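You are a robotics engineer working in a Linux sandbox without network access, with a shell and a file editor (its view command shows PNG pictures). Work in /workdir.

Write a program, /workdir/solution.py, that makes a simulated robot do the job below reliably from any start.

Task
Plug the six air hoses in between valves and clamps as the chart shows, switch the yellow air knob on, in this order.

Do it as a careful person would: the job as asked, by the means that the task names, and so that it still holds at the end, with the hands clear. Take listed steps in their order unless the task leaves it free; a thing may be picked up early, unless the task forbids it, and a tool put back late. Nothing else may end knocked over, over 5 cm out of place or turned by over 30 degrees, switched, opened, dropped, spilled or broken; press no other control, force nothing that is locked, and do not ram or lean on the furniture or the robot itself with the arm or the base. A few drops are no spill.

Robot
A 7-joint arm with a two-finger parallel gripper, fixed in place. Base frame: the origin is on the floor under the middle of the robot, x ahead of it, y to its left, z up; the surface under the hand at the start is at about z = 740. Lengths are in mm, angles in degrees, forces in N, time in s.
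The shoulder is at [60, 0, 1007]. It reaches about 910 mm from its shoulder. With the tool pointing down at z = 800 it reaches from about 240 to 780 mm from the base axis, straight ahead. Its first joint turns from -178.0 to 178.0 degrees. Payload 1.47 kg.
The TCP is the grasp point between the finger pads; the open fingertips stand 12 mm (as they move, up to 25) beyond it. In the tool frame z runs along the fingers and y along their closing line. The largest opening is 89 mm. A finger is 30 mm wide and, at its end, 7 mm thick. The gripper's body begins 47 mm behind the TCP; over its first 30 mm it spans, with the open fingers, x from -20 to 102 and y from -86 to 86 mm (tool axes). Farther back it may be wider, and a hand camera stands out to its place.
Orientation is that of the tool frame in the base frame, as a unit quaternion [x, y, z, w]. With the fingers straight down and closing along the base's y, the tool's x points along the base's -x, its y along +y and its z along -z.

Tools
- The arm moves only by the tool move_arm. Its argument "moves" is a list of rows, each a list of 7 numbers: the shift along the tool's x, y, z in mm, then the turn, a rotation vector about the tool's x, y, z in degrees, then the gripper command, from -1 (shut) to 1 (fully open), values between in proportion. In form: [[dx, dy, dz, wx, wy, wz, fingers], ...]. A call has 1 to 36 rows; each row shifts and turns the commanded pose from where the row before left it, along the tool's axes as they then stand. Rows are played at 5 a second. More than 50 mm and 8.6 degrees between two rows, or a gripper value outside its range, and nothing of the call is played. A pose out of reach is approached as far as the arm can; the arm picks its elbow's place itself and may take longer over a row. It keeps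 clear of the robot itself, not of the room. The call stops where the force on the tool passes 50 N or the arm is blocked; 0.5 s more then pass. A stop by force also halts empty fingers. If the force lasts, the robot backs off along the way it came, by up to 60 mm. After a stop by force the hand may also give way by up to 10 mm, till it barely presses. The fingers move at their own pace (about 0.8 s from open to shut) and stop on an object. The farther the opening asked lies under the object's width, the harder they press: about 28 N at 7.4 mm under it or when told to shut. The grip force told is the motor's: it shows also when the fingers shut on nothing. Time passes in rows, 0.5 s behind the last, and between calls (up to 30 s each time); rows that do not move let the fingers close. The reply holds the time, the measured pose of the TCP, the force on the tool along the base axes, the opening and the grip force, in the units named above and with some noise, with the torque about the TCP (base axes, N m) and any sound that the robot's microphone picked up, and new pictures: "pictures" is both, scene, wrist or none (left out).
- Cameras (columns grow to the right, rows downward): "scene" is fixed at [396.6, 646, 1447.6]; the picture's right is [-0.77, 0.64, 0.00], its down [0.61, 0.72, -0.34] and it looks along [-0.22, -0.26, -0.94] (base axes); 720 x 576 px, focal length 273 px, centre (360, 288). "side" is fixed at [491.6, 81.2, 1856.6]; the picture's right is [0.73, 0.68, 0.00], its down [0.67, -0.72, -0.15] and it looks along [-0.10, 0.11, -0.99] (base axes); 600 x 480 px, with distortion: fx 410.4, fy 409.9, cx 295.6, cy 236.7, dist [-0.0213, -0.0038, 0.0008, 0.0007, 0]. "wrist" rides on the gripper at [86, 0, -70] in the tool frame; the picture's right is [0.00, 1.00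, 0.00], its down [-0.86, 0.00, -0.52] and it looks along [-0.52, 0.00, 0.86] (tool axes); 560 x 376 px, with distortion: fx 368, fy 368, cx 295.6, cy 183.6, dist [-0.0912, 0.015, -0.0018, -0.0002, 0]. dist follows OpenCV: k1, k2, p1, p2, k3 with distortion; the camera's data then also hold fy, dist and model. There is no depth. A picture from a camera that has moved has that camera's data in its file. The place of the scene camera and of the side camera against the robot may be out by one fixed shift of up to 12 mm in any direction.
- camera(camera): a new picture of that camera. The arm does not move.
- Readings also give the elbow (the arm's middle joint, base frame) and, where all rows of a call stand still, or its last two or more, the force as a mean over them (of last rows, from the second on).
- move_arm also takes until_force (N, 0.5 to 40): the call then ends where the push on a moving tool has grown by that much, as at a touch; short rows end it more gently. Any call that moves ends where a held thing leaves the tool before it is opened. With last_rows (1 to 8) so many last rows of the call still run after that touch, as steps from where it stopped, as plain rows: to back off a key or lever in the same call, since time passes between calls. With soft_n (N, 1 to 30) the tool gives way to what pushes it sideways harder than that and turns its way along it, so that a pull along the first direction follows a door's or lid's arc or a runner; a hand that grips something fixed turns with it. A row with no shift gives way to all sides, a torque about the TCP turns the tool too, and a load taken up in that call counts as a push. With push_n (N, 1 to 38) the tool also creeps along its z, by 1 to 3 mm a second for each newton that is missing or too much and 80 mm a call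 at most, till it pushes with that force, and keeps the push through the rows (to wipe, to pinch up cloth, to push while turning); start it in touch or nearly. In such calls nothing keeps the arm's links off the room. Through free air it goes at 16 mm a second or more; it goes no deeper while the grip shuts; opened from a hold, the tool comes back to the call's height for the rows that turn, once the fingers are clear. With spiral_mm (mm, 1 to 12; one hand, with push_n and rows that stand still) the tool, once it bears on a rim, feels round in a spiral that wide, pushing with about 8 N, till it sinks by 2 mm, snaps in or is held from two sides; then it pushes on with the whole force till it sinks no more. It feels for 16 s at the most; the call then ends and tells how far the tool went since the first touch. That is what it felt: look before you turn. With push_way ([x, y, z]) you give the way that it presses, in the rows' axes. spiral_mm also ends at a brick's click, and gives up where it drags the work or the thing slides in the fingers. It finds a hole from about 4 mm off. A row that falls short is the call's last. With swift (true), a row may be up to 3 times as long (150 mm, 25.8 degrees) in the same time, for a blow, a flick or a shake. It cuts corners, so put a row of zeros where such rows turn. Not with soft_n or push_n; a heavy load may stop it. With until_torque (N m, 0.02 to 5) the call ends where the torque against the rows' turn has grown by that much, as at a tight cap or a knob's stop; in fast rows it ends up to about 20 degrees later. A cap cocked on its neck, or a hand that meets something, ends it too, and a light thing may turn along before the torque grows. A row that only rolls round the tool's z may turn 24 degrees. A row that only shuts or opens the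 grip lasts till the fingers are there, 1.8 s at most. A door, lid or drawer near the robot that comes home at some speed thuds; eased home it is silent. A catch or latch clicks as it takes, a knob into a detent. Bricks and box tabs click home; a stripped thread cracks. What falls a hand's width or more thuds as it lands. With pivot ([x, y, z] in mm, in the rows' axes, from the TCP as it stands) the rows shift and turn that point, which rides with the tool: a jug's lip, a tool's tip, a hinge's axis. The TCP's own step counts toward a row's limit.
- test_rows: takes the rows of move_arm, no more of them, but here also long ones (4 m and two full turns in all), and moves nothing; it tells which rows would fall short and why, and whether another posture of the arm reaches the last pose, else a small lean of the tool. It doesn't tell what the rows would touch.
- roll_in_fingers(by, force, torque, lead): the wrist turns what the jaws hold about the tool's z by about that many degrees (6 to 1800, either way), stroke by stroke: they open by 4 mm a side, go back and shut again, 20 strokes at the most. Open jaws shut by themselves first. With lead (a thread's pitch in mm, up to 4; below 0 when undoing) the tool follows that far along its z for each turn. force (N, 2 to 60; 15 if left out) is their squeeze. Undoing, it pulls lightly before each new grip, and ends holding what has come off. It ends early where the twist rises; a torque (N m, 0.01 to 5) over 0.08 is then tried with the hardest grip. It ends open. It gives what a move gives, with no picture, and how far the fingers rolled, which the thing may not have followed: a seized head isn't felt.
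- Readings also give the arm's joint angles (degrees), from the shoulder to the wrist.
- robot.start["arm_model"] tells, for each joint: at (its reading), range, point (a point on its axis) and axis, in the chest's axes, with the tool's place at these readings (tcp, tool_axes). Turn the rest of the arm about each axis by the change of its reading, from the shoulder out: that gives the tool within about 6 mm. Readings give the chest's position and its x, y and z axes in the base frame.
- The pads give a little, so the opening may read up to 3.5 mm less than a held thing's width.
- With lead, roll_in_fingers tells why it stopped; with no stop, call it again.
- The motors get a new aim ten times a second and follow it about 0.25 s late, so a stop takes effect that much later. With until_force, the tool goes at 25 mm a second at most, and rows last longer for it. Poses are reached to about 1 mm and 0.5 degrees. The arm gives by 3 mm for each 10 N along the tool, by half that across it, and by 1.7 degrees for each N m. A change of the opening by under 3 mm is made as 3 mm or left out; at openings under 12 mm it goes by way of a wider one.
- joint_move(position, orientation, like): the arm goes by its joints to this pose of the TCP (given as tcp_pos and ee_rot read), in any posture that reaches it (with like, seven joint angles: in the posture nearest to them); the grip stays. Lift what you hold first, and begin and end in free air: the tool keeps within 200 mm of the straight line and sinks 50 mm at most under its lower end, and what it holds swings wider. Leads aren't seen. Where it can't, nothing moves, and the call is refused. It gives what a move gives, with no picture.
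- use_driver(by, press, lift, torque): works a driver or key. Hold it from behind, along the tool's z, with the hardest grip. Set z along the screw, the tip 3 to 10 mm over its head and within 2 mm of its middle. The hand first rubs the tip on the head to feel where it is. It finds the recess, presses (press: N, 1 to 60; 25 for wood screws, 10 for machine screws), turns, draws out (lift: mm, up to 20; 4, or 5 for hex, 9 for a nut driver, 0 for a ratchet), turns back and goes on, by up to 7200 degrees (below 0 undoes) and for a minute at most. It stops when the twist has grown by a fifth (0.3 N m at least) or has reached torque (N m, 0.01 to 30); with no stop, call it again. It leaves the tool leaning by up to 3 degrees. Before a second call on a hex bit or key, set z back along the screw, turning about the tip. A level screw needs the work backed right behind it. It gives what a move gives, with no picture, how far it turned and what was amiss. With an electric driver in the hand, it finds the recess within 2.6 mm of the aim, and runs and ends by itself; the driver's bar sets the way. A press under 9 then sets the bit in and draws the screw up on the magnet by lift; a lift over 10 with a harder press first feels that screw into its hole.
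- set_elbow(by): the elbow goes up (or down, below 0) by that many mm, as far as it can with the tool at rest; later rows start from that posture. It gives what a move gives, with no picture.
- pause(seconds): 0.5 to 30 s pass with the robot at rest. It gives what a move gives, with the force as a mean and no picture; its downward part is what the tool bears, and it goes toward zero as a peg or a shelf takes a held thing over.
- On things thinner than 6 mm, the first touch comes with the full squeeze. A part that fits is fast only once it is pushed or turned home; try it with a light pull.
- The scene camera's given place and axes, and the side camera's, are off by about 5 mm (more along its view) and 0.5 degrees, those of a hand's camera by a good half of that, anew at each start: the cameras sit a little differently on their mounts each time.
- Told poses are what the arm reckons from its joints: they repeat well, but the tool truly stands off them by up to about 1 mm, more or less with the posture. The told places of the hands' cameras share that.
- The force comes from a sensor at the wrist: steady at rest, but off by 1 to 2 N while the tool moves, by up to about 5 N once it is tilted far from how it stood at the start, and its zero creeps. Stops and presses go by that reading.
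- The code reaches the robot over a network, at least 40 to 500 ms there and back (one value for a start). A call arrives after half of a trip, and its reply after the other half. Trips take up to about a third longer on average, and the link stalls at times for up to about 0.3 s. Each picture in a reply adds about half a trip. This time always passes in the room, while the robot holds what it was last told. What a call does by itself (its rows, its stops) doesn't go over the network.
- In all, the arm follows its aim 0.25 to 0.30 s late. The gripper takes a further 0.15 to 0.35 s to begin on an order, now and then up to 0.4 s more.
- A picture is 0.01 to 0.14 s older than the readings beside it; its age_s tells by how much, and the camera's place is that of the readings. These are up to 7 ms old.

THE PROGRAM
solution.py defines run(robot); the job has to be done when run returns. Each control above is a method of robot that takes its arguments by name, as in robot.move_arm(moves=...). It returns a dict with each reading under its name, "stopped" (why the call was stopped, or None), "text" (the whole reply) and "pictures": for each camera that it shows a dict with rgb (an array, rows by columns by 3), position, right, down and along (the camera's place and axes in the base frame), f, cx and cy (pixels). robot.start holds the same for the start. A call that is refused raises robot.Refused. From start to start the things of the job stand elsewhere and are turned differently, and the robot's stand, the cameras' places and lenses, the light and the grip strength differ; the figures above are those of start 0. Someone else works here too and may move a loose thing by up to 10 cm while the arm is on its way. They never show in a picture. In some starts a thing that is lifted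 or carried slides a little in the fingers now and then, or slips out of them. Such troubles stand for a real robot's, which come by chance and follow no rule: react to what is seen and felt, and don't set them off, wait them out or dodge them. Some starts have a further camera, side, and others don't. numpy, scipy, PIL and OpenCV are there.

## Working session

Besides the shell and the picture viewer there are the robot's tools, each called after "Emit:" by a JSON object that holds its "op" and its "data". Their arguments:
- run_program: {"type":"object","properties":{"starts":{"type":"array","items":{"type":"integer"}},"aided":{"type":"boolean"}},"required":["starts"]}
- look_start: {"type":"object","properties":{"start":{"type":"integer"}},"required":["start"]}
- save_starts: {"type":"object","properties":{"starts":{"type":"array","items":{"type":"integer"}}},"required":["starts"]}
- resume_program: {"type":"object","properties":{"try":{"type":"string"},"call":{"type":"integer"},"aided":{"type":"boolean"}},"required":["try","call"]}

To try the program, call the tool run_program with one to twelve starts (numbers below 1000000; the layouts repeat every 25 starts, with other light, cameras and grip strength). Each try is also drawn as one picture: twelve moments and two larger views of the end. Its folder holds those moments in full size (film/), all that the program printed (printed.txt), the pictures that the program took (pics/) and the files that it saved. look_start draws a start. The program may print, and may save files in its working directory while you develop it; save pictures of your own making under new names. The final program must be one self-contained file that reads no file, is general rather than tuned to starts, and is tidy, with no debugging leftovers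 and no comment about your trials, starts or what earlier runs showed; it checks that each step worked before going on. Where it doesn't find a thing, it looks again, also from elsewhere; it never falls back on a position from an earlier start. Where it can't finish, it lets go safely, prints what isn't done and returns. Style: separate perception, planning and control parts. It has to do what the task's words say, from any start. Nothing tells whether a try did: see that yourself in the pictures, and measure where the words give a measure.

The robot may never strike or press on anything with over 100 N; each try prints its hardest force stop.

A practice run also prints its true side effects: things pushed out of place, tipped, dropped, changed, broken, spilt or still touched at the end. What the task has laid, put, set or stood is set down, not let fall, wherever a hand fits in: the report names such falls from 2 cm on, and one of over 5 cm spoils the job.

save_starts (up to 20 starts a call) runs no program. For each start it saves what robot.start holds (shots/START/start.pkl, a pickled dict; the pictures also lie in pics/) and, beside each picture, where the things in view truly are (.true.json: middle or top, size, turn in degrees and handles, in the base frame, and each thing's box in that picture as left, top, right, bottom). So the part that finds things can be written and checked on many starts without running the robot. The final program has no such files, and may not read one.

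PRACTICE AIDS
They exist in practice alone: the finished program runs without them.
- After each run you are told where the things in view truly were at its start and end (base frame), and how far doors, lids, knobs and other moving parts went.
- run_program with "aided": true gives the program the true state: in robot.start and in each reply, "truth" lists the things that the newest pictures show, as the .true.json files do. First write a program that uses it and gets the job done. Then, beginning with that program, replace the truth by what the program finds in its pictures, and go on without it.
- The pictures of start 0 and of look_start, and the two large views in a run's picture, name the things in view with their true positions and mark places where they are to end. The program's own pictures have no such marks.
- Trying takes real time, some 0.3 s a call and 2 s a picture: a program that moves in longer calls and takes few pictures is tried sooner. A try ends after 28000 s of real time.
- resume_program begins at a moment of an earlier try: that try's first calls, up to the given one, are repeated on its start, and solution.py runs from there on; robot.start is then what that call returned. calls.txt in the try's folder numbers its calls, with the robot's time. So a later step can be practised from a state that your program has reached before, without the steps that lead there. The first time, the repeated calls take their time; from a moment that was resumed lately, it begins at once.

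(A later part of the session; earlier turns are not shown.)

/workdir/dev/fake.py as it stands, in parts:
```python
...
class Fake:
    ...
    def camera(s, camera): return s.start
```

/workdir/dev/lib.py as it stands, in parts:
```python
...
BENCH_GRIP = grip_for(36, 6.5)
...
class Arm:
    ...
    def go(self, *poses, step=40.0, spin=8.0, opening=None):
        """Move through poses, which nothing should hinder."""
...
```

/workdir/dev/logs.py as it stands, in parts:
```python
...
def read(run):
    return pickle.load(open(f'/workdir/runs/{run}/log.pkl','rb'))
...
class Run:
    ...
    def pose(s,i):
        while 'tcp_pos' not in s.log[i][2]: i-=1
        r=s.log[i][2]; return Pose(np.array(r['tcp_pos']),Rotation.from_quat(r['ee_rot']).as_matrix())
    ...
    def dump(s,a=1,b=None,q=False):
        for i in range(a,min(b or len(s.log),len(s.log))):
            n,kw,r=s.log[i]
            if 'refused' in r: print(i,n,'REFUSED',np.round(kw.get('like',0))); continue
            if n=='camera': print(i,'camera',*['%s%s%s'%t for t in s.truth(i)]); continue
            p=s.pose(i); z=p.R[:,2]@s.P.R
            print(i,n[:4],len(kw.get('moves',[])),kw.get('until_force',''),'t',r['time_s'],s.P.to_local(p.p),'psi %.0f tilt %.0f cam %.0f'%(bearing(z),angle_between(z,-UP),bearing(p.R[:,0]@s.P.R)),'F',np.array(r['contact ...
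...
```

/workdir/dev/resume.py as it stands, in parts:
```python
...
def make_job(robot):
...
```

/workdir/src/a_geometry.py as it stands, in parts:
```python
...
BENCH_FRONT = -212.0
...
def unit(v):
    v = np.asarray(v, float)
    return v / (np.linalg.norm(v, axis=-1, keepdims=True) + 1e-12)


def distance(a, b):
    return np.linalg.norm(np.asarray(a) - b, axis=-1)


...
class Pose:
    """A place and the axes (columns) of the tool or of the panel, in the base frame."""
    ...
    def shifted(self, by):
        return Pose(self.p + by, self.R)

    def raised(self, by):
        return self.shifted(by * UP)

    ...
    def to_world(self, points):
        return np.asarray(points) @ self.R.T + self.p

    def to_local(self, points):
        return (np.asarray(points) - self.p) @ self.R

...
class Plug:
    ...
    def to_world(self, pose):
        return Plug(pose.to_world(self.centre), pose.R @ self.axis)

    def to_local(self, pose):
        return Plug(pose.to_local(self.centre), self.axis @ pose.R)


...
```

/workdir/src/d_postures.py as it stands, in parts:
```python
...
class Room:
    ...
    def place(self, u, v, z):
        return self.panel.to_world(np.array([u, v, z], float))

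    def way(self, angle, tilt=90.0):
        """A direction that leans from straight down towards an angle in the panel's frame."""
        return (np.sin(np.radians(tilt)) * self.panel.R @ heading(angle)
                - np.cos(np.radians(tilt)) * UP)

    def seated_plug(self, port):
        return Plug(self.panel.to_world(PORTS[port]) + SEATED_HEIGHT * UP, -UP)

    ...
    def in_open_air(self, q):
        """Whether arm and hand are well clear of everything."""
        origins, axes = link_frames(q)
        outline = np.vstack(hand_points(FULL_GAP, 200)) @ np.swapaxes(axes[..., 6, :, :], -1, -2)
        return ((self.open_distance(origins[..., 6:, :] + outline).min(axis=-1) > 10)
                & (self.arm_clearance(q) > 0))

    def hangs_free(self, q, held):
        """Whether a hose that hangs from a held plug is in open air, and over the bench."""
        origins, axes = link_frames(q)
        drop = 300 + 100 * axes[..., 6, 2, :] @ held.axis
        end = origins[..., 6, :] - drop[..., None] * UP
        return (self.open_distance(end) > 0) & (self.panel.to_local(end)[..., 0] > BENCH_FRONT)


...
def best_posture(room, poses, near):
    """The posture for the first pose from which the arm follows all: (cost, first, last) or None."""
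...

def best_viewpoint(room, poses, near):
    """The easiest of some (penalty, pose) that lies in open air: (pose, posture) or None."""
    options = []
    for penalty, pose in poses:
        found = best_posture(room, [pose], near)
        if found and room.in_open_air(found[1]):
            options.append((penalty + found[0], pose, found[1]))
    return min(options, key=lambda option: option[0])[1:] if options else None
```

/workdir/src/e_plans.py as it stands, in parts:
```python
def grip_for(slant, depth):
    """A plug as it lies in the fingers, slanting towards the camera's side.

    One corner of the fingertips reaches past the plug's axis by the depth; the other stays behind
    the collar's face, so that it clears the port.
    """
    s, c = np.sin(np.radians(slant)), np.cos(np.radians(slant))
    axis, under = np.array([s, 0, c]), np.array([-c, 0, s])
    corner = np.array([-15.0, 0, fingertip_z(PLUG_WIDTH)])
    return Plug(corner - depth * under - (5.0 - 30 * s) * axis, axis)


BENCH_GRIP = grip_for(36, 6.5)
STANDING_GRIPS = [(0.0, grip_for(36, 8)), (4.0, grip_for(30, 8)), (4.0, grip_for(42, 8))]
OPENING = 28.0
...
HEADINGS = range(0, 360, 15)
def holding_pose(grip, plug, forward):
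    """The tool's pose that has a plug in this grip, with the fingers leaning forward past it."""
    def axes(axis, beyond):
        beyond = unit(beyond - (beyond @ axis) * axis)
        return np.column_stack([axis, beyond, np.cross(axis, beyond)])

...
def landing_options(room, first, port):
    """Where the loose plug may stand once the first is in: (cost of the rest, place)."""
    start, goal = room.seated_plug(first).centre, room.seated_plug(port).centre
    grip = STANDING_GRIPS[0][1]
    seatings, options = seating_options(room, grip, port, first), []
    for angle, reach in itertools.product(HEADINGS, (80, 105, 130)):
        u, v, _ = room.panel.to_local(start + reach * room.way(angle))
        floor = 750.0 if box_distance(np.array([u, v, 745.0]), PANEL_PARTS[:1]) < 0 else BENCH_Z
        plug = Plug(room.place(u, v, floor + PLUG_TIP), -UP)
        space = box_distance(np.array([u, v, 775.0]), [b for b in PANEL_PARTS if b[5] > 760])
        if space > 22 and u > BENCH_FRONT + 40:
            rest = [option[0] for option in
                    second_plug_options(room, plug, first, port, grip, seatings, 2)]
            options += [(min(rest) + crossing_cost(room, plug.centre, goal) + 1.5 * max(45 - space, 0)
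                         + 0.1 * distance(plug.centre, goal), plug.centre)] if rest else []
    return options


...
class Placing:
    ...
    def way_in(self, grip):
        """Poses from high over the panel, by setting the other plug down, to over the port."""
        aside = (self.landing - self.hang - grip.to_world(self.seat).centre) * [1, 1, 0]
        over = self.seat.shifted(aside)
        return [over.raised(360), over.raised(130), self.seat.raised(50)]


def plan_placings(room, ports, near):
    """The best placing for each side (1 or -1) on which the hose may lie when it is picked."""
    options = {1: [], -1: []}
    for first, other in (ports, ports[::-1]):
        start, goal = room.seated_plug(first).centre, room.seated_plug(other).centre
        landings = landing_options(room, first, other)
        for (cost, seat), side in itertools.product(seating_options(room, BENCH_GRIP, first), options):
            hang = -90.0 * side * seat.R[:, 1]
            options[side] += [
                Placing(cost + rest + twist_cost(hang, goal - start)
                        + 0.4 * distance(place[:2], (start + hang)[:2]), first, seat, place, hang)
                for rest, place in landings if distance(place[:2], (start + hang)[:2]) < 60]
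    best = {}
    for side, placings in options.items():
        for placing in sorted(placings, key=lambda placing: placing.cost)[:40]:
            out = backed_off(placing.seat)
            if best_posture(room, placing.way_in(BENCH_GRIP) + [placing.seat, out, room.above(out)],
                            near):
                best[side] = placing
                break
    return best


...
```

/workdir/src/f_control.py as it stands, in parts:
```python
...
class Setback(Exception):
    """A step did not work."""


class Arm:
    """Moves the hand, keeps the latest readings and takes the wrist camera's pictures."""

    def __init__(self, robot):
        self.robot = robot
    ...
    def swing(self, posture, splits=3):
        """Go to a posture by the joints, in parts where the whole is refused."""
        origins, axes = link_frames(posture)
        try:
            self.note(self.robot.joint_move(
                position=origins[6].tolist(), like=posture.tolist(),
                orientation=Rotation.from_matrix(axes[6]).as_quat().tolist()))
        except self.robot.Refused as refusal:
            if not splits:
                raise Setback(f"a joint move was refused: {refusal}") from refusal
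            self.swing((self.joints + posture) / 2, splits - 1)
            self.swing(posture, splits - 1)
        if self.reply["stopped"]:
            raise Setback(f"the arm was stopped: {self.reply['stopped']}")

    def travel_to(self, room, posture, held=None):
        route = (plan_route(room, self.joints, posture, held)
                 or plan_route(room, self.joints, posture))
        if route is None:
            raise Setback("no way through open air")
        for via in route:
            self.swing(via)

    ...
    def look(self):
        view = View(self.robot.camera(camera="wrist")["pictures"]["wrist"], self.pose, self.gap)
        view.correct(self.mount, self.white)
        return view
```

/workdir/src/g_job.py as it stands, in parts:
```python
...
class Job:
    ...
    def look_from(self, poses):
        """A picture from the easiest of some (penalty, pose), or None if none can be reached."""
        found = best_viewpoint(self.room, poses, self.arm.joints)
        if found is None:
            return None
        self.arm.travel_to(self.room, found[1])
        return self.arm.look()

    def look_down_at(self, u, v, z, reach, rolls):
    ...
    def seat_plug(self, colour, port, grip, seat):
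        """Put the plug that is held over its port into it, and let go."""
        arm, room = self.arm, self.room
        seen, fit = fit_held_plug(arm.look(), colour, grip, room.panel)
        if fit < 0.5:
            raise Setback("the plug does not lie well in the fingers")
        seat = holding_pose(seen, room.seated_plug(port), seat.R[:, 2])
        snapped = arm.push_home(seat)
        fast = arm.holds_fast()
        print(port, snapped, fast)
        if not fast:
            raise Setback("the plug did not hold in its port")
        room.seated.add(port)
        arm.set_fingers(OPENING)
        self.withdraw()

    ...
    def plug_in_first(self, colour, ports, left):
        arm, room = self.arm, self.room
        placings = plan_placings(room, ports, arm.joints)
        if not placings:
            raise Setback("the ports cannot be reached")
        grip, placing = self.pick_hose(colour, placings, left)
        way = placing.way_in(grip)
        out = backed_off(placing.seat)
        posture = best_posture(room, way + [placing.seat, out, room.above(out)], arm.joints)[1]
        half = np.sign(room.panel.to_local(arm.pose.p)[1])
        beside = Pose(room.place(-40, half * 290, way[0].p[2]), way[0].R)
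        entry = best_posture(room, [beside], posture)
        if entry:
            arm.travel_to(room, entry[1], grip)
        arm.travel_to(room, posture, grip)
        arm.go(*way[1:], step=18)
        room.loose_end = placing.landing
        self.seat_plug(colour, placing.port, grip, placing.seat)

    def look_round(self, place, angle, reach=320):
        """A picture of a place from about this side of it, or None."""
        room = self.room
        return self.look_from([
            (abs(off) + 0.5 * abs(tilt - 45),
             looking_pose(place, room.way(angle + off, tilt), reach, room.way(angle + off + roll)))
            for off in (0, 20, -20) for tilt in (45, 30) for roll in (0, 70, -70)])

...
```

```bash
cd /workdir/dev; cat mk.sh tap.py logs.py resume.py ctx.py x1.py x2.py t6.py mont.py; ls ../runs; ls ../runs/011_start15; cat ../runs/011_start15/calls.txt | tail -30
```

```text
#!/bin/bash
# mk.sh extra...  -> solution.py from the parts in src plus extras from dev
cd /workdir/dev; cat ../src/[a-g]_*.py > lib.py; cat lib.py "$@" > /workdir/solution.py; python3 -m py_compile /workdir/solution.py

# ---- dev only ----
import pickle, time, traceback
NOTES = []
class Tap:
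    def __init__(s, robot):
        s._r = robot; s.start = robot.start; s.Refused = robot.Refused; s.log = [('start', {}, robot.start)]; s.t0 = time.time()
    def __getattr__(s, name):
        f = getattr(s._r, name)
        def call(**kw):
            try: r = f(**kw)
            except s.Refused as e:
                s.log.append((name, kw, {'refused': str(e)})); print('REFUSED', name, str(e)[:100]); raise
            s.log.append((name, kw, r)); return r
        return call
def _plain(x, d=0):
    if isinstance(x, View): return ('view', getattr(x, 'call', None))
    if isinstance(x, Room): return ('room', _plain(x.panel), set(x.seated), dict(x.arches), x.loose_end, x.cameras)
    if hasattr(x, '__dataclass_fields__'): return (type(x).__name__, {k: _plain(getattr(x, k)) for k in x.__dataclass_fields__})
    if isinstance(x, (list, tuple)): return type(x)(_plain(v) for v in x)
    if isinstance(x, dict): return {k: _plain(v) for k, v in x.items()}
    if isinstance(x, set): return set(x)
    if isinstance(x, (Job, Arm)): return None
    return x
_depth = [0]
def _spy(f, name, deep=True):
    def g(*a, **k):
        n = len(TAP.log); args = _plain(a); t = time.process_time(); _depth[0] += deep
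        try: r = f(*a, **k)
        except Setback as e:
            NOTES.append((name, n, args, ('Setback', str(e)), len(TAP.log))); raise
        finally: _depth[0] -= deep
        if not _depth[0]: NOTES.append((name, n, args, _plain(r), len(TAP.log)))
        return r
    return g
for _n in 'fit_panel plate_white read_chart find_hoses fit_plug fit_held_plug find_loose_plugs knob_angle plan_pick plan_fetch plan_placings plan_second_plug plan_knob'.split() + globals().get('SPIED', []):
    if _n in globals(): globals()[_n] = _spy(globals()[_n], _n)
for _c in (Job, Arm):
    for _n in 'grasp_on_bench set_down seat_plug plug_in_first plug_in_second switch_on push_home holds_fast recover shut_on'.split():
        if hasattr(_c, _n): setattr(_c, _n, _spy(getattr(_c, _n), _n, False))
_look = Arm.look
def _l(self):
    v = _look(self); v.call = len(TAP.log) - 1; return v
Arm.look = _l
_run = run
def run(robot):
    global TAP
    TAP = t = Tap(robot)
    try: _run(t)
    except Exception: print(traceback.format_exc()[-900:])
    finally:
        last = [r for _, _, r in t.log if 'time_s' in r][-1]
        print('real %.0f cpu %.0f robot %.0f calls %d' % (time.time() - t.t0, time.process_time(), last['time_s'], len(t.log)))
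        pickle.dump((t.log, NOTES), open('log.pkl', 'wb'))
from lib import *
import pickle, glob
def read(run):
    return pickle.load(open(f'/workdir/runs/{run}/log.pkl','rb'))
def views_of(log, mount=np.zeros(6), white=np.ones(3)):
    out=[]; last=None
    for i,(name,kw,r) in enumerate(log):
        if 'tcp_pos' in r: last=r
        if i and 'wrist' in r.get('pictures',{}):
            v=View(r['pictures']['wrist'],Pose(np.array(last['tcp_pos']),Rotation.from_quat(last['ee_rot']).as_matrix()),last['finger_gap']); v.correct(mount,white); v.call=i; out.append(v)
    return out
def surveys():
    for d in sorted(glob.glob('/workdir/runs/00[89]_*')):
        run=d.split('/')[-1]; log,notes=read(run); p,R,mount,white=notes[0]
        vs=views_of(log,mount,white); 
        yield run.split('start')[1], Pose(p,R), vs, ({'blue':vs[3:5],'red':vs[6:8]} if len(vs)==8 else {'blue':vs[3:4],'red':vs[5:6]})
def sheet(ims,cols,name='a'):
    h=max(i.shape[0] for i in ims); w=max(i.shape[1] for i in ims); M=np.zeros((h*-(-len(ims)//cols),w*cols,3),np.uint8)
    for k,i in enumerate(ims): M[k//cols*h:k//cols*h+i.shape[0],k%cols*w:k%cols*w+i.shape[1]]=np.clip(i,0,255)
    cv2.imwrite(f'/workdir/tmp/{name}.png',M[...,::-1])
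def label(im,t):
    im=np.ascontiguousarray(np.clip(im,0,255).astype(np.uint8)); cv2.putText(im,str(t),(3,16),0,0.55,(255,255,0),2); return im
np.set_printoptions(suppress=True, precision=1, linewidth=200)
def thaw(x):
    if isinstance(x,tuple) and len(x)==2 and isinstance(x[0],str) and isinstance(x[1],dict) and x[0] in globals(): return globals()[x[0]](**{k:thaw(v) for k,v in x[1].items()})
    if isinstance(x,tuple) and len(x)==6 and isinstance(x[0],str) and x[0]=='room':
        r=Room(thaw(x[1]),x[5]); r.seated,r.arches,r.loose_end=x[2:5]; return r
    if isinstance(x,(list,tuple)): return type(x)(thaw(v) for v in x)
    if isinstance(x,dict): return {k:thaw(v) for k,v in x.items()}
    return x
class Run:
    def __init__(s,run):
        s.name=run; s.log,notes=read(run); s.notes=[(n,a,thaw(args),thaw(r),b) for n,a,args,r,b in notes]
        fp=[n for n in s.notes if n[0]=='fit_panel']; s.P,s.mount=fp[-1][3]; s.white=[n for n in s.notes if n[0]=='plate_white'][-1][3]
        s.views={v.call:v for v in views_of(s.log,s.mount,s.white)}
    def pose(s,i):
        while 'tcp_pos' not in s.log[i][2]: i-=1
        r=s.log[i][2]; return Pose(np.array(r['tcp_pos']),Rotation.from_quat(r['ee_rot']).as_matrix())
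    def of(s,name): return [n for n in s.notes if n[0]==name]
    def truth(s,i,zmin=752): return [(t['name'][0],s.P.to_local(np.array(t['centre'])).round(),t['tilt']) for t in s.log[i][2].get('truth',[]) if 'plug' in t['name'] and t['centre'][2]>zmin]
    def dump(s,a=1,b=None,q=False):
        for i in range(a,min(b or len(s.log),len(s.log))):
            n,kw,r=s.log[i]
            if 'refused' in r: print(i,n,'REFUSED',np.round(kw.get('like',0))); continue
            if n=='camera': print(i,'camera',*['%s%s%s'%t for t in s.truth(i)]); continue
            p=s.pose(i); z=p.R[:,2]@s.P.R
            print(i,n[:4],len(kw.get('moves',[])),kw.get('until_force',''),'t',r['time_s'],s.P.to_local(p.p),'psi %.0f tilt %.0f cam %.0f'%(bearing(z),angle_between(z,-UP),bearing(p.R[:,0]@s.P.R)),'F',np.array(r['contact_force'])@s.P.R,'gap',r['finger_gap'],r.get('heard',''),(r['stopped'] or '')[:60],np.round(r['joint angles']).astype(int) if q else '')
    def pics(s,calls,cols=3,scale=1,name='a'):
        sheet([label(cv2.resize(s.views[c].rgb,None,fx=scale,fy=scale),c) for c in calls],cols,name)
# resume.py run call  -> ctx.py with make_job(robot) holding the state of that moment
import sys
from logs import *
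r=Run(sys.argv[1]); call=int(sys.argv[2])
rooms=[(n[1],a) for n in r.notes for a in n[2] if isinstance(a,Room)]
before=[x for x in rooms if x[0]<=call+1]; room=max(before or rooms[:1],key=lambda x:x[0])[1]
seated=set(room.seated)
for n in r.of('seat_plug'):
    if n[4]<=call+1 and n[3] is None: seated.add(n[2][2])
L=lambda x: 'None' if x is None else 'np.array(%s)'%np.round(x,5).tolist()
open('ctx.py','w').write(f'''
def make_job(robot):
    robot.start.setdefault('pictures', {{}})
    job = Job(robot); job.overviews = {{}}
    room = job.room = Room(Pose({L(r.P.p)}, Rotation.from_matrix({L(r.P.R)}).as_matrix()), {L(room.cameras)})
    job.arm.mount, job.arm.white = {L(r.mount)}, {L(r.white)}
    job.arm.opening = 0.0 if job.arm.gap < 17 else job.arm.gap
    room.seated = {seated!r}; room.loose_end = {L(room.loose_end)}
    for a, b in {list(room.arches)!r}: room.arches[a, b] = arch_beads(room.seated_plug(a), room.seated_plug(b))
    NOTES.append(('fit_panel', 0, (), _plain((room.panel, job.arm.mount)), 0)); NOTES.append(('plate_white', 0, (), job.arm.white, 0))
    return job
''')
print('seated',seated)

def make_job(robot):
    robot.start.setdefault('pictures', {})
    job = Job(robot); job.overviews = {}
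    room = job.room = Room(Pose(np.array([506.70849, 294.2926, -0.50036]), Rotation.from_matrix(np.array([[0.70544, -0.70877, 0.0], [0.70877, 0.70544, 0.0], [0.0, 0.0, 1.0]])).as_matrix()), np.array([[396.6, 646.0, 1447.6], [491.6, 81.2, 1856.6]]))
    job.arm.mount, job.arm.white = np.array([-1.41054, 0.85081, 3.60022, -0.04121, 0.20257, 0.03626]), np.array([1.0340499877929688, 0.999750018119812, 0.9661999940872192])
    job.arm.opening = 0.0 if job.arm.gap < 17 else job.arm.gap
    room.seated = set(); room.loose_end = None
    for a, b in []: room.arches[a, b] = arch_beads(room.seated_plug(a), room.seated_plug(b))
    NOTES.append(('fit_panel', 0, (), _plain((room.panel, job.arm.mount)), 0)); NOTES.append(('plate_white', 0, (), job.arm.white, 0))
    return job
def things(r):
    return [(t['name'].replace(' hose','').replace('air',''),np.round(t['centre']).astype(int).tolist()) for t in r.get('truth',[])]
def run(robot):
    job = Job(robot); arm = job.arm; job.find_panel(); room = job.room
    NOTES.append((room.panel.p, room.panel.R, arm.mount, arm.white))
    for colour in ('red', 'blue'):
        hoses, plugs = job.survey_bench(colour, 3)
        beads = np.vstack([hose_beads(h.line) for h in hoses] + [plug_beads(p) for p in plugs])
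        ends = [e for h in hoses if h.crossed for e in (h, h.reversed())]
        if not ends: continue
        hose = min(ends, key=tangle_cost); side = np.sign(room.panel.to_local(hose.line[0])[1])
        done = False
        for cost, pose, opening, width in pinch_options(room, hose, beads):
            for inward in (0, 60, 120):
                top = pose.shifted(330 * UP + room.way(90) * side * 60 - inward * unit(pose.p * [1, 1, 0]))
                f = best_posture(room, [pose.raised(100), pose, pose.raised(40), top], arm.joints)
                if f: break
            if not f: continue
            print(colour, 'tangle', tangle_cost(hose), 'cost', cost, 'width', width, 'inward', inward)
            arm.travel_to(room, f[1]); arm.go(pose.raised(40), opening=opening); job.settle_on_bench(pose)
            arm.set_fingers(0 if width > 10 else 2); print('gap', arm.gap)
            a = pose.raised(40); arm.go(a, step=20)
            for k in (.33, .66, 1):
                arm.play([a.towards(top, k)], 20, pictures='scene')
            robot.camera(camera='wrist')
            down = pose.shifted(room.way(90) * side * 60 - inward * unit(pose.p * [1, 1, 0]))
            arm.play([top.towards(down, .5)], 20, pictures='scene')
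            arm.go(down.raised(10), step=20); arm.feel(down.raised(-2), 3); arm.set_fingers(30); arm.go(down.raised(120))
            job.look_down_at(0, side * 320, 748, 430, -side * np.array([90, 70, 110]))
            break
        else: print(colour, 'no pinch')
def run(robot):
    job = make_job(robot); arm = job.arm; room = job.room
    base = Pose(room.place(-31.8, 68.0, 821.8), arm.pose.R)
    for du, dv in [(0,4),(0,2.5),(0,1),(0,-.5),(0,-2),(0,-3.5),(0,-5),(-3,-1.5),(-1.5,-1.5),(1.5,-1.5),(3,-1.5)]:
        aim = base.shifted(room.panel.R @ [du, dv, 0])
        arm.go(aim.raised(20)); arm.go(aim.raised(17)); 
        arm.feel(aim.raised(7), 7, step=1)
        print(du, dv, room.panel.to_local(arm.pose.p).round(1), (arm.force @ room.panel.R).round(1), bool(arm.reply['stopped']))
        arm.go(arm.pose.raised(12))
    robot.camera(camera='wrist')
    aim = base.shifted(room.panel.R @ [0, 2.5, 0]); arm.go(aim.raised(17))
    r = robot.move_arm(moves=[[0,0,0,0,0,0,-1]]*3, push_n=26, spiral_mm=5, push_way=(-UP @ arm.pose.R).tolist(), pictures='wrist'); arm.note(r)
    print(r['text'][:900])
    print(room.panel.to_local(arm.pose.p).round(1), arm.holds_fast())
    robot.camera(camera='wrist')
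import sys,time
from lib import *
from mont import load
def rep(room,pl):
    l=room.panel.to_local
    return '%s cost %.0f psi %.0f land %s'%(pl.port,pl.cost,wrapped(bearing(pl.seat.R[:,2]@room.panel.R)),l(pl.landing)[:2].round())
for s in map(int,sys.argv[1:]):
    st=load(s); vs={k:View(p) for k,p in st['pictures'].items()}
    P=max((guess_panel(v) for v in vs.values()),key=lambda g:g[0])[1]
    room=Room(P,[v.eye.p for k,v in vs.items() if k!='wrist']); q=np.array(st['joint angles'])
    print('== start',s,'robot at',P.to_local(SHOULDER).round())
    for valve,clamp in (('1','B'),('2','A'),('3','C')):
        for colour in ('blue','red'):
            ports=((valve,colour),(clamp,colour)); t=time.time()
            best=plan_placings(room,ports,q); t1=time.time()-t
            for side,pl in best.items(): print('  ',side,rep(room,pl))
            pl=min(best.values(),key=lambda p:p.cost); room.seated.add(pl.port); room.loose_end=pl.landing
            other=ports[1-ports.index(pl.port)]; t=time.time()
            r=plan_second_plug(room,Plug(pl.landing,-UP),pl.port,other,q)
            if r:
                grip,take,tr,seat,_=r
                print('      second slant %.0f psi2 %.0f psi3 %.0f via %s'%(np.degrees(np.arcsin(grip.axis[0])),bearing(take.R[:,2]@P.R),bearing(seat.R[:,2]@P.R),P.to_local(tr[1].p).round()),'t %.1f %.1f'%(t1,time.time()-t))
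            else: print('      NO SECOND')
            room.seated.add(other); room.loose_end=None; room.arches[ports]=arch_beads(*map(room.seated_plug,ports))
    k=plan_knob(room,0,q); print('knob',k and ((k[0][0].R.T@P.R)[[0,2]].round(2).tolist(),k[1].round()))
import pickle, numpy as np, cv2, sys
def load(s): return pickle.load(open(f'/workdir/shots/{s}/start.pkl','rb'))
if __name__=='__main__':
  for g in range(3):
    ims=[]
    for s in range(g*9,g*9+9):
        d=load(s)
        im=d['pictures']['scene']['rgb'].copy()
        im=cv2.resize(im,(600,480),interpolation=cv2.INTER_AREA)
        cv2.putText(im,str(s),(5,25),0,0.9,(255,255,0),2)
        ims.append(im)
    M=np.vstack([np.hstack(ims[i*3:i*3+3]) for i in range(3)])
    cv2.imwrite(f'/workdir/tmp/scene{g}.png',M[...,::-1])
  for s in range(40):
    d=load(s); p=d['pictures']
    print(s,d['tcp_pos'],d['ee_rot'],d['chest position'],list(p),p['scene']['position'],p['scene']['f'],p['scene']['rgb'].shape,p['wrist']['f'],p['wrist']['rgb'].shape, p['side']['position'] if 'side' in p else None)
003_start0
004_start0
005_start0
006_start0
007_start0
008_start1
008_start13
008_start17
008_start8
009_start0
009_start15
009_start19
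009_start2
009_start20
009_start21
009_start22
009_start23
009_start24
009_start31
009_start4
009_start9
010_start13
010_start15
010_start21
010_start31
011_start0
011_start1
011_start15
011_start17
012_start0
calls.txt
film
film.png
log.pkl
pics
printed.txt
solution.py
15 29.2 s move_arm
16 30.1 s move_arm
17 31.5 s move_arm
18 35.5 s move_arm
19 37.0 s joint_move
20 40.6 s move_arm
21 43.0 s move_arm
22 44.2 s move_arm
23 45.6 s move_arm
24 47.4 s joint_move
25 47.5 s camera
26 53.0 s joint_move
27 54.6 s move_arm
28 54.7 s camera
29 55.9 s move_arm
30 58.7 s move_arm
31 60.4 s move_arm
32 61.8 s move_arm
33 65.6 s move_arm
34 68.2 s joint_move
35 70.3 s joint_move
36 75.3 s move_arm
37 75.4 s camera
38 76.7 s move_arm
39 78.8 s move_arm
40 82.7 s move_arm
41 83.5 s move_arm
42 85.0 s move_arm
43 86.2 s move_arm
44 88.8 s move_arm
```

View /workdir/start0/pics/000_side.png

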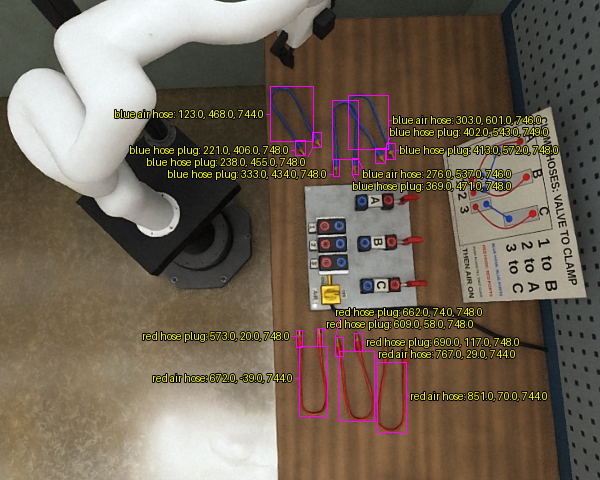

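```bash
cd /workdir/dev; python3 -c "
from logs import *
for s in ('011_start15','011_start17'):
    r=Run(s); r.dump(len(r.log)-14)
"; ls ../runs/011_start15/film
```

```text
31 move 1  t 60.4 [ 11.5 294.6 767.2] psi -55 tilt 54 cam -54 F [-0.6  0.3 -0.1] gap 28.3   
32 move 1  t 61.8 [ 11.5 294.8 767.4] psi -55 tilt 54 cam -54 F [-0.1  0.6  0.6] gap 14.4   
33 move 16  t 65.6 [  -1.6  341.1 1098.9] psi -55 tilt 54 cam -55 F [ 0.   0.  -0.8] gap 14.4   
34 join 0  t 68.2 [ -39.9  290.  1182.7] psi 90 tilt 36 cam -90 F [ 0.  -0.6 -0.2] gap 14.4   
35 join 0  t 70.3 [ -42.    29.6 1183.2] psi 90 tilt 36 cam -90 F [-0.1 -0.4 -0.1] gap 14.4   
36 move 18  t 75.3 [-31.8  27.9 873.7] psi 90 tilt 36 cam -90 F [-0.1 -0.5  0.1] gap 14.4   
37 camera b[-32.  47. 851.]2 b[ 28.  67. 772.]15
38 move 3  t 76.7 [-32.6  27.4 840.8] psi 89 tilt 35 cam -90 F [ 0.  -0.6 -0.2] gap 14.4   
39 move 7 9 t 78.8 [-32.3  29.8 831.2] psi 90 tilt 36 cam -90 F [-2.8  1.   6.9] gap 14.4   
40 move 15 27 t 82.7 [-31.9  29.5 819.8] psi 90 tilt 36 cam -90 F [-1.   0.7  1.6] gap 14.4 snap stopped in row 15: the force on the tool changed by as much  
41 move 1  t 83.5 [-31.8  29.6 819.9] psi 90 tilt 36 cam -90 F [ 2.5  1.6 -1.9] gap 14.4   
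42 move 6 7 t 85.0 [-32.2  29.7 820.2] psi 90 tilt 35 cam -90 F [0.1 0.2 0.8] gap 14.4  stopped in row 4: the force on the tool changed by as much a 
43 move 1  t 86.2 [-32.4  28.2 820.1] psi 90 tilt 35 cam -90 F [ 0.  -0.4  0.1] gap 28.1   
44 move 10  t 88.8 [ -32.7  -12.  1037.5] psi 90 tilt 35 cam -90 F [-0.1 -0.4  0.1] gap 28.1   
21 join 0  t 46.6 [ -40.2  290.1 1182.7] psi -90 tilt 36 cam 90 F [ 0.2  0.5 -1.1] gap 14.3   
22 join 0  t 49.1 [ -41.7   69.5 1183.2] psi -90 tilt 36 cam 90 F [ 0.2  0.7 -1.2] gap 14.3   
23 move 18  t 53.6 [-32.3  67.2 873.4] psi -90 tilt 36 cam 90 F [ 0.4  0.5 -1.1] gap 14.3   
24 camera b[  1. -10. 772.]16 b[-31.  48. 850.]1
25 move 3  t 56.5 [-31.6  67.1 841.7] psi -90 tilt 36 cam 90 F [ 0.3  0.3 -0.9] gap 14.3   
26 move 8 9 t 58.8 [-32.4  67.9 834.2] psi -89 tilt 36 cam 90 F [ 0.1 -0.4 -0.5] gap 14.3  stopped in row 7: the force on the tool changed by as much a 
27 move 1  t 59.9 [-32.1  68.9 840.8] psi -89 tilt 36 cam 90 F [-0.3  0.5 -1.2] gap 14.3   
28 move 1  t 61.0 [-32.5  65.7 841.9] psi -90 tilt 35 cam 90 F [-0.   0.2 -1.1] gap 14.3   
29 move 8 9 t 63.4 [-32.4  66.  828.7] psi -90 tilt 35 cam 90 F [-1.  -1.8  1.9] gap 14.3   
30 move 15 27 t 67.0 [-32.3  67.3 819.9] psi -90 tilt 36 cam 90 F [-1.1 -0.6  1.1] gap 14.3 snap stopped in row 14: the force on the tool changed by as much  
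31 move 1  t 68.1 [-32.5  66.8 820.2] psi -89 tilt 35 cam 90 F [ 1.5  1.6 -3.2] gap 14.3   
32 move 6 7 t 69.9 [-32.   66.5 822.8] psi -90 tilt 35 cam 90 F [-0.3  1.   1.7] gap 14.3  stopped in row 4: the force on the tool changed by as much a 
33 move 1  t 71.7 [-32.3  66.5 821.5] psi -89 tilt 35 cam 90 F [-0.2  0.2 -0.4] gap 27.9   
34 move 10  t 74.6 [ -33.2  107.1 1038.2] psi -89 tilt 35 cam 90 F [ 0.3  0.2 -0.8] gap 27.9   
00_0s.png
01_6s.png
02_19s.png
03_25s.png
04_32s.png
05_37s.png
06_53s.png
07_59s.png
08_66s.png
09_75s.png
10_89s.png
11_89s.png
```

View /workdir/runs/011_start15/film.png

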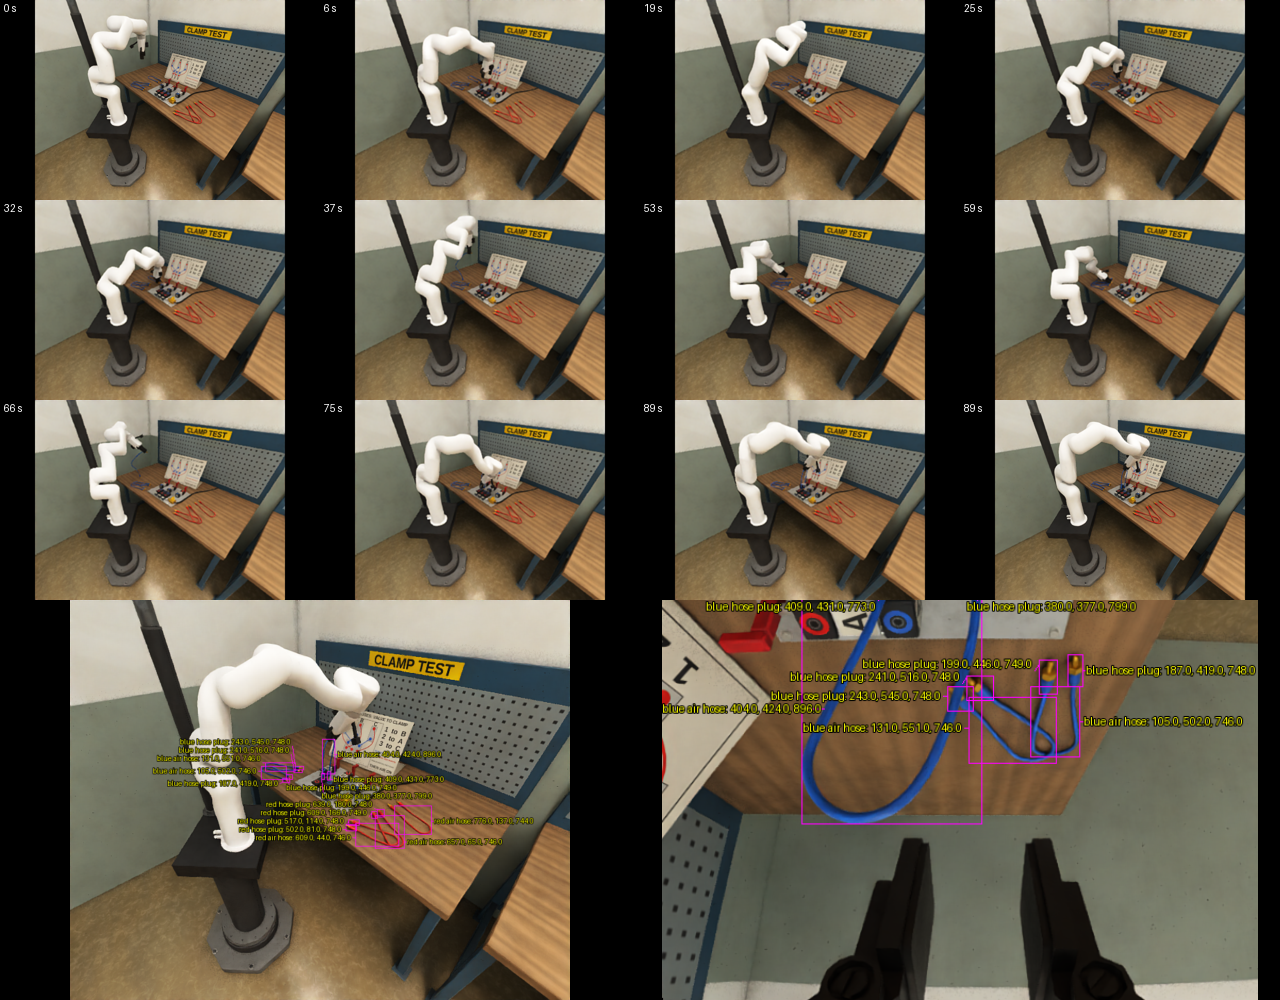

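```bash
cd /workdir/dev; python3 resume.py 011_start15 35; cat > x3.py <<'E'
def run(robot):
    job = make_job(robot); arm = job.arm; room = job.room
    R = arm.pose.R
    def show(tag):
        r = robot.camera(camera='scene')
        pl = [(room.panel.to_local(np.array(t['centre'])).round().astype(int).tolist(), t['tilt']) for t in r['truth'] if 'blue hose plug' in t['name'] and abs(room.panel.to_local(np.array(t['centre']))[1]) < 190]
        print(tag, room.panel.to_local(BENCH_GRIP.to_world(arm.pose).centre).round(), pl)
    def at(u, v, z):
        return Pose(room.place(u, v, z) - R @ BENCH_GRIP.centre, R)
    show('high')
    arm.go(at(-215, -30, 1100), step=25); show('over')
    for z in (1040, 1000, 970, 940, 900, 850): arm.go(at(-215, -30, z), step=18); show('down')
    for u, v in ((-215, -70), (-215, -110), (-215, -150), (-215, -190)): arm.go(at(u, v, 830), step=15); show('away')
    arm.go(at(-215, -30, 1080), step=18); show('up')
    arm.go(at(-215, -30, 940), step=18); show('down')
    for u, v in ((-200, 20), (-170, 80), (-165, 130), (-165, 170)): arm.go(at(u, v, 840), step=15); show('past')
E
./mk.sh ctx.py x3.py tap.py
```

```text
seated set()
```

Emit:
{"op": "resume_program", "data": {"try": "011_start15", "call": 35, "aided": true}}

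```text
start 15: the program ran to its end; ended at 101 s after 35 calls; force stops 0; side effects: hs blue3 a is still touched; picture: runs/013_start15/film.png
truly, at the start (base frame, mm): blue air hose middle [105.0, 502.0, 746.0]; blue hose plug middle [187.0, 419.0, 748.0], turned 16.0 degrees; blue hose plug middle [199.0, 446.0, 749.0], turned 94.0 degrees; blue air hose middle [131.0, 552.0, 746.0]; blue hose plug middle [241.0, 516.0, 748.0], turned 76.0 degrees; blue hose plug middle [244.0, 552.0, 748.0], turned 31.0 degrees; blue air hose middle [274.0, 683.0, 744.0]; blue hose plug middle [339.0, 588.0, 748.0], turned -78.0 degrees; blue hose plug middle [374.0, 626.0, 748.0], turned 2.0 degrees; red air hose middle [609.0, 44.0, 746.0]; red hose plug middle [502.0, 81.0, 748.0], turned 49.0 degrees; red hose plug middle [517.0, 114.0, 748.0], turned 62.0 degrees; red air hose middle [657.0, 65.0, 746.0]; red hose plug middle [609.0, 166.0, 749.0], turned 72.0 degrees; red hose plug middle [639.0, 180.0, 748.0], turned -11.0 degrees; red air hose middle [776.0, 137.0, 744.0]
truly, at the end (base frame, mm): blue air hose middle [105.0, 502.0, 746.0]; blue hose plug middle [187.0, 419.0, 748.0], turned 16.0 degrees; blue hose plug middle [199.0, 446.0, 749.0], turned 94.0 degrees; blue air hose middle [131.0, 551.0, 746.0]; blue hose plug middle [241.0, 516.0, 748.0], turned 77.0 degrees; blue hose plug middle [243.0, 545.0, 748.0], turned 10.0 degrees; blue air hose middle [237.0, 431.0, 896.0]; blue hose plug middle [202.0, 368.0, 841.0], turned 135.0 degrees; blue hose plug middle [239.0, 399.0, 761.0], turned 145.0 degrees; red air hose middle [609.0, 44.0, 746.0]; red hose plug middle [502.0, 81.0, 748.0], turned 49.0 degrees; red hose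 plug middle [517.0, 114.0, 748.0], turned 62.0 degrees; red air hose middle [657.0, 65.0, 746.0]; red hose plug middle [609.0, 166.0, 749.0], turned 72.0 degrees; red hose plug middle [639.0, 180.0, 748.0], turned -11.0 degrees; red air hose middle [776.0, 137.0, 744.0]
high [ -42.   50. 1159.] [([-42, 48, 1161], 2), ([22, 60, 1031], 16)]
over [-215.  -30. 1099.] [([-215, -32, 1101], 2), ([-148, -17, 969], 14)]
down [-215.  -32. 1042.] [([-215, -34, 1043], 2), ([-148, -14, 911], 14)]
down [-216.  -30.  999.] [([-215, -32, 1001], 2), ([-144, -11, 870], 12)]
down [-215.  -30.  969.] [([-215, -32, 971], 2), ([-143, -12, 830], 12)]
down [-215.  -30.  941.] [([-215, -32, 942], 2), ([-143, -10, 805], 12)]
down [-215.  -30.  900.] [([-215, -32, 901], 1), ([-144, -11, 769], 12)]
down [-215.  -30.  850.] [([-215, -32, 852], 2), ([-147, -13, 763], 13)]
away [-215.  -71.  830.] [([-215, -72, 831], 2), ([-160, -37, 762], 17)]
away [-215. -109.  830.] [([-215, -112, 831], 2), ([-168, -70, 762], 20)]
away [-215. -150.  830.] [([-215, -153, 832], 2), ([-171, -125, 762], 22)]
away [-215. -189.  830.] [([-173, -149, 762], 22)]
up [-216.  -29. 1079.] [([-216, -31, 1080], 2), ([-145, -3, 952], 12)]
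down [-215.  -31.  940.] [([-215, -33, 941], 2), ([-141, -8, 804], 11)]
past [-199.   20.  840.] [([-199, 19, 841], 2), ([-139, 21, 762], 18)]
past [-170.   80.  841.] [([-170, 79, 842], 2), ([-121, 84, 762], 21)]
past [-166.  130.  839.] [([-166, 128, 841], 2), ([-119, 117, 761], 24)]
past [-165.  170.  840.] [([-164, 168, 841], 2), ([-116, 164, 761], 23)]
real 158 cpu 1 robot 101 calls 36
```

```bash
cd /workdir/src; python3 - <<'E'
import re
p='e_plans.py'; s=open(p).read()
s=s.replace("(5.0 - 30 * s) * axis","(3.5 - 30 * s) * axis")
s=s.replace("STANDING_GRIPS = [(0.0, grip_for(36, 8)), (4.0, grip_for(30, 8)), (4.0, grip_for(42, 8))]","STANDING_GRIPS = [(0.0, grip_for(36, 11)), (4.0, grip_for(30, 11)), (4.0, grip_for(42, 11))]")
s=s.replace("itertools.product(HEADINGS, (80, 105, 130))","itertools.product(HEADINGS, (60, 78))")
s=s.replace("if space > 22 and u > BENCH_FRONT + 40:","if space > 15 and u > BENCH_FRONT + 40:")
s=s.replace("hang = -90.0 * side * seat.R[:, 1]","hang = -67.0 * side * seat.R[:, 1] + 22 * unit(seat.R[:, 2] * [1, 1, 0])")
s=s.replace("+ 0.4 * distance(place[:2], (start + hang)[:2]), first","+ 0.6 * distance(place[:2], (start + hang)[:2]), first")
s=s.replace("(start + hang)[:2]) < 60]","(start + hang)[:2]) < 22]")
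s=s.replace("return [over.raised(360), over.raised(130), self.seat.raised(50)]","return [over.raised(360), over.raised(90), self.seat.raised(50)]")
open(p,'w').write(s)
p='g_job.py'; s=open(p).read()
s=s.replace("angle, reach=320)","angle, reach=410)")
s=s.replace("""        found = best_viewpoint(self.room, poses, self.arm.joints)
        if found is None:
            return None
        self.arm.travel_to(self.room, found[1])
        return self.arm.look()
""","""        for posture in best_viewpoints(self.room, poses, self.arm.joints)[:3]:
            try:
                self.arm.travel_to(self.room, posture)
            except Refusal:
                continue
            return self.arm.look()
        return None
""")
s=s.replace("""        arm.go(*way[1:], step=18)
""","""        arm.robot.move_arm(moves=[[0,0,0,0,0,0,-1]]*3, pictures='both')
        arm.go(*way[1:], step=18)
""")
s=s.replace("""        seat = holding_pose(seen, room.seated_plug(port), seat.R[:, 2])
""","""        seat = holding_pose(seen, room.seated_plug(port), seat.R[:, 2])
        seat = seat.shifted(1.5 * unit(seat.R[:, 2] * [1, 1, 0]))
""")
open(p,'w').write(s)
p='d_postures.py'; s=open(p).read()
a=s.index("def best_viewpoint(")
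s=s[:a]+'''def best_viewpoints(room, poses, near):
    """The postures for those of some (penalty, pose) that lie in open air, the easiest first."""
    options = []
    for penalty, pose in poses:
        found = best_posture(room, [pose], near)
        if found and room.in_open_air(found[1]):
            options.append((penalty + found[0], found[1]))
    return [posture for _, posture in sorted(options, key=lambda option: option[0])]

'''
s=s.replace("drop = 300 + 100 * axes[..., 6, 2, :] @ held.axis","drop = 290 + 100 * axes[..., 6, 2, :] @ held.axis")
open(p,'w').write(s)
p='f_control.py'; s=open(p).read()
s=s.replace('''    """A step did not work."""

''','''    """A step did not work."""


class Refusal(Setback):
    """The arm cannot get to a posture from where it is."""

''')
s=s.replace('raise Setback(f"a joint move was refused','raise Refusal(f"a joint move was refused').replace('raise Setback("no way through open air")','raise Refusal("no way through open air")')
open(p,'w').write(s)
E
cd ../dev; ./mk.sh tap.py; time python3 t6.py 0 15
```

```text
== start 0 robot at [-518.  105. 1007.]
   1 ('1', 'blue') cost 35 psi 75 land [46. 48.]
   -1 ('B', 'blue') cost 34 psi 30 land [17. 58.]
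      second slant 36 psi2 -90 psi3 -90 via [ -7.  69. 880.] t 1.4 0.8
   1 ('B', 'red') cost 46 psi -75 land [ 48. -55.]
   -1 ('1', 'red') cost 45 psi -15 land [-31. 116.]
      second slant 36 psi2 -60 psi3 -90 via [ 32.  73. 879.] t 1.9 1.0
   1 ('2', 'blue') cost 66 psi 90 land [36. 39.]
   -1 ('2', 'blue') cost 73 psi 0 land [ 7. 68.]
      second slant 36 psi2 -90 psi3 -90 via [ 34.  91. 879.] t 1.7 1.0
   1 ('A', 'red') cost 304 psi -45 land [87. 54.]
   -1 ('2', 'red') cost 151 psi 75 land [-138.   39.]
      second slant 36 psi2 -15 psi3 -90 via [-50. 161. 879.] t 1.5 1.6
   1 ('3', 'blue') cost 36 psi 75 land [ 46. -48.]
   -1 ('C', 'blue') cost 36 psi 15 land [ 33. -52.]
      second slant 36 psi2 75 psi3 75 via [ 35. -95. 879.] t 1.7 1.5
   1 ('3', 'red') cost 95 psi 30 land [-28. -90.]
   -1 ('3', 'red') cost 139 psi 90 land [-145.  -28.]
      second slant 42 psi2 60 psi3 60 via [  23. -155.  878.] t 2.0 1.3
knob ([[0.87, 0.0, 0.5], [0.5, -0.0, -0.87]], array([ 26., -13., -12., 129.,  20.,  39., -45.]))
== start 15 robot at [-526.   -0. 1007.]
   1 ('1', 'blue') cost 35 psi 75 land [46. 48.]
   -1 ('B', 'blue') cost 34 psi 30 land [17. 58.]
      second slant 36 psi2 -90 psi3 -90 via [ -7.  69. 880.] t 1.5 1.0
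   1 ('B', 'red') cost 57 psi -60 land [ 48. -55.]
   -1 ('1', 'red') cost 45 psi -15 land [-31. 116.]
      second slant 36 psi2 -60 psi3 -90 via [ 32.  73. 879.] t 2.0 1.2
   1 ('2', 'blue') cost 30 psi 105 land [23. 55.]
   -1 ('2', 'blue') cost 78 psi 0 land [ 7. 68.]
      second slant 36 psi2 -90 psi3 -90 via [ 28.  99. 879.] t 2.0 1.2
   1 ('2', 'red') cost 305 psi -90 land [-145.  -20.]
   -1 ('2', 'red') cost 153 psi 75 land [-138.   39.]
      second slant 36 psi2 -30 psi3 -75 via [-51. 163. 879.] t 1.6 1.7
   1 ('3', 'blue') cost 34 psi 60 land [ 26. -64.]
   -1 ('C', 'blue') cost 36 psi 15 land [ 33. -52.]
      second slant 36 psi2 90 psi3 90 via [  29. -104.  879.] t 1.8 1.2
   1 ('3', 'red') cost 90 psi 30 land [-28. -90.]
   -1 ('3', 'red') cost 134 psi 90 land [-145.  -28.]
      second slant 36 psi2 75 psi3 75 via [  27. -156.  879.] t 2.2 1.2
knob ([[0.87, 0.0, 0.5], [0.5, -0.0, -0.87]], array([ -6., -23.,  30., 135.,  34.,  41., -42.]))
real	0m37.615s
user	0m37.512s
sys	0m0.092s
```

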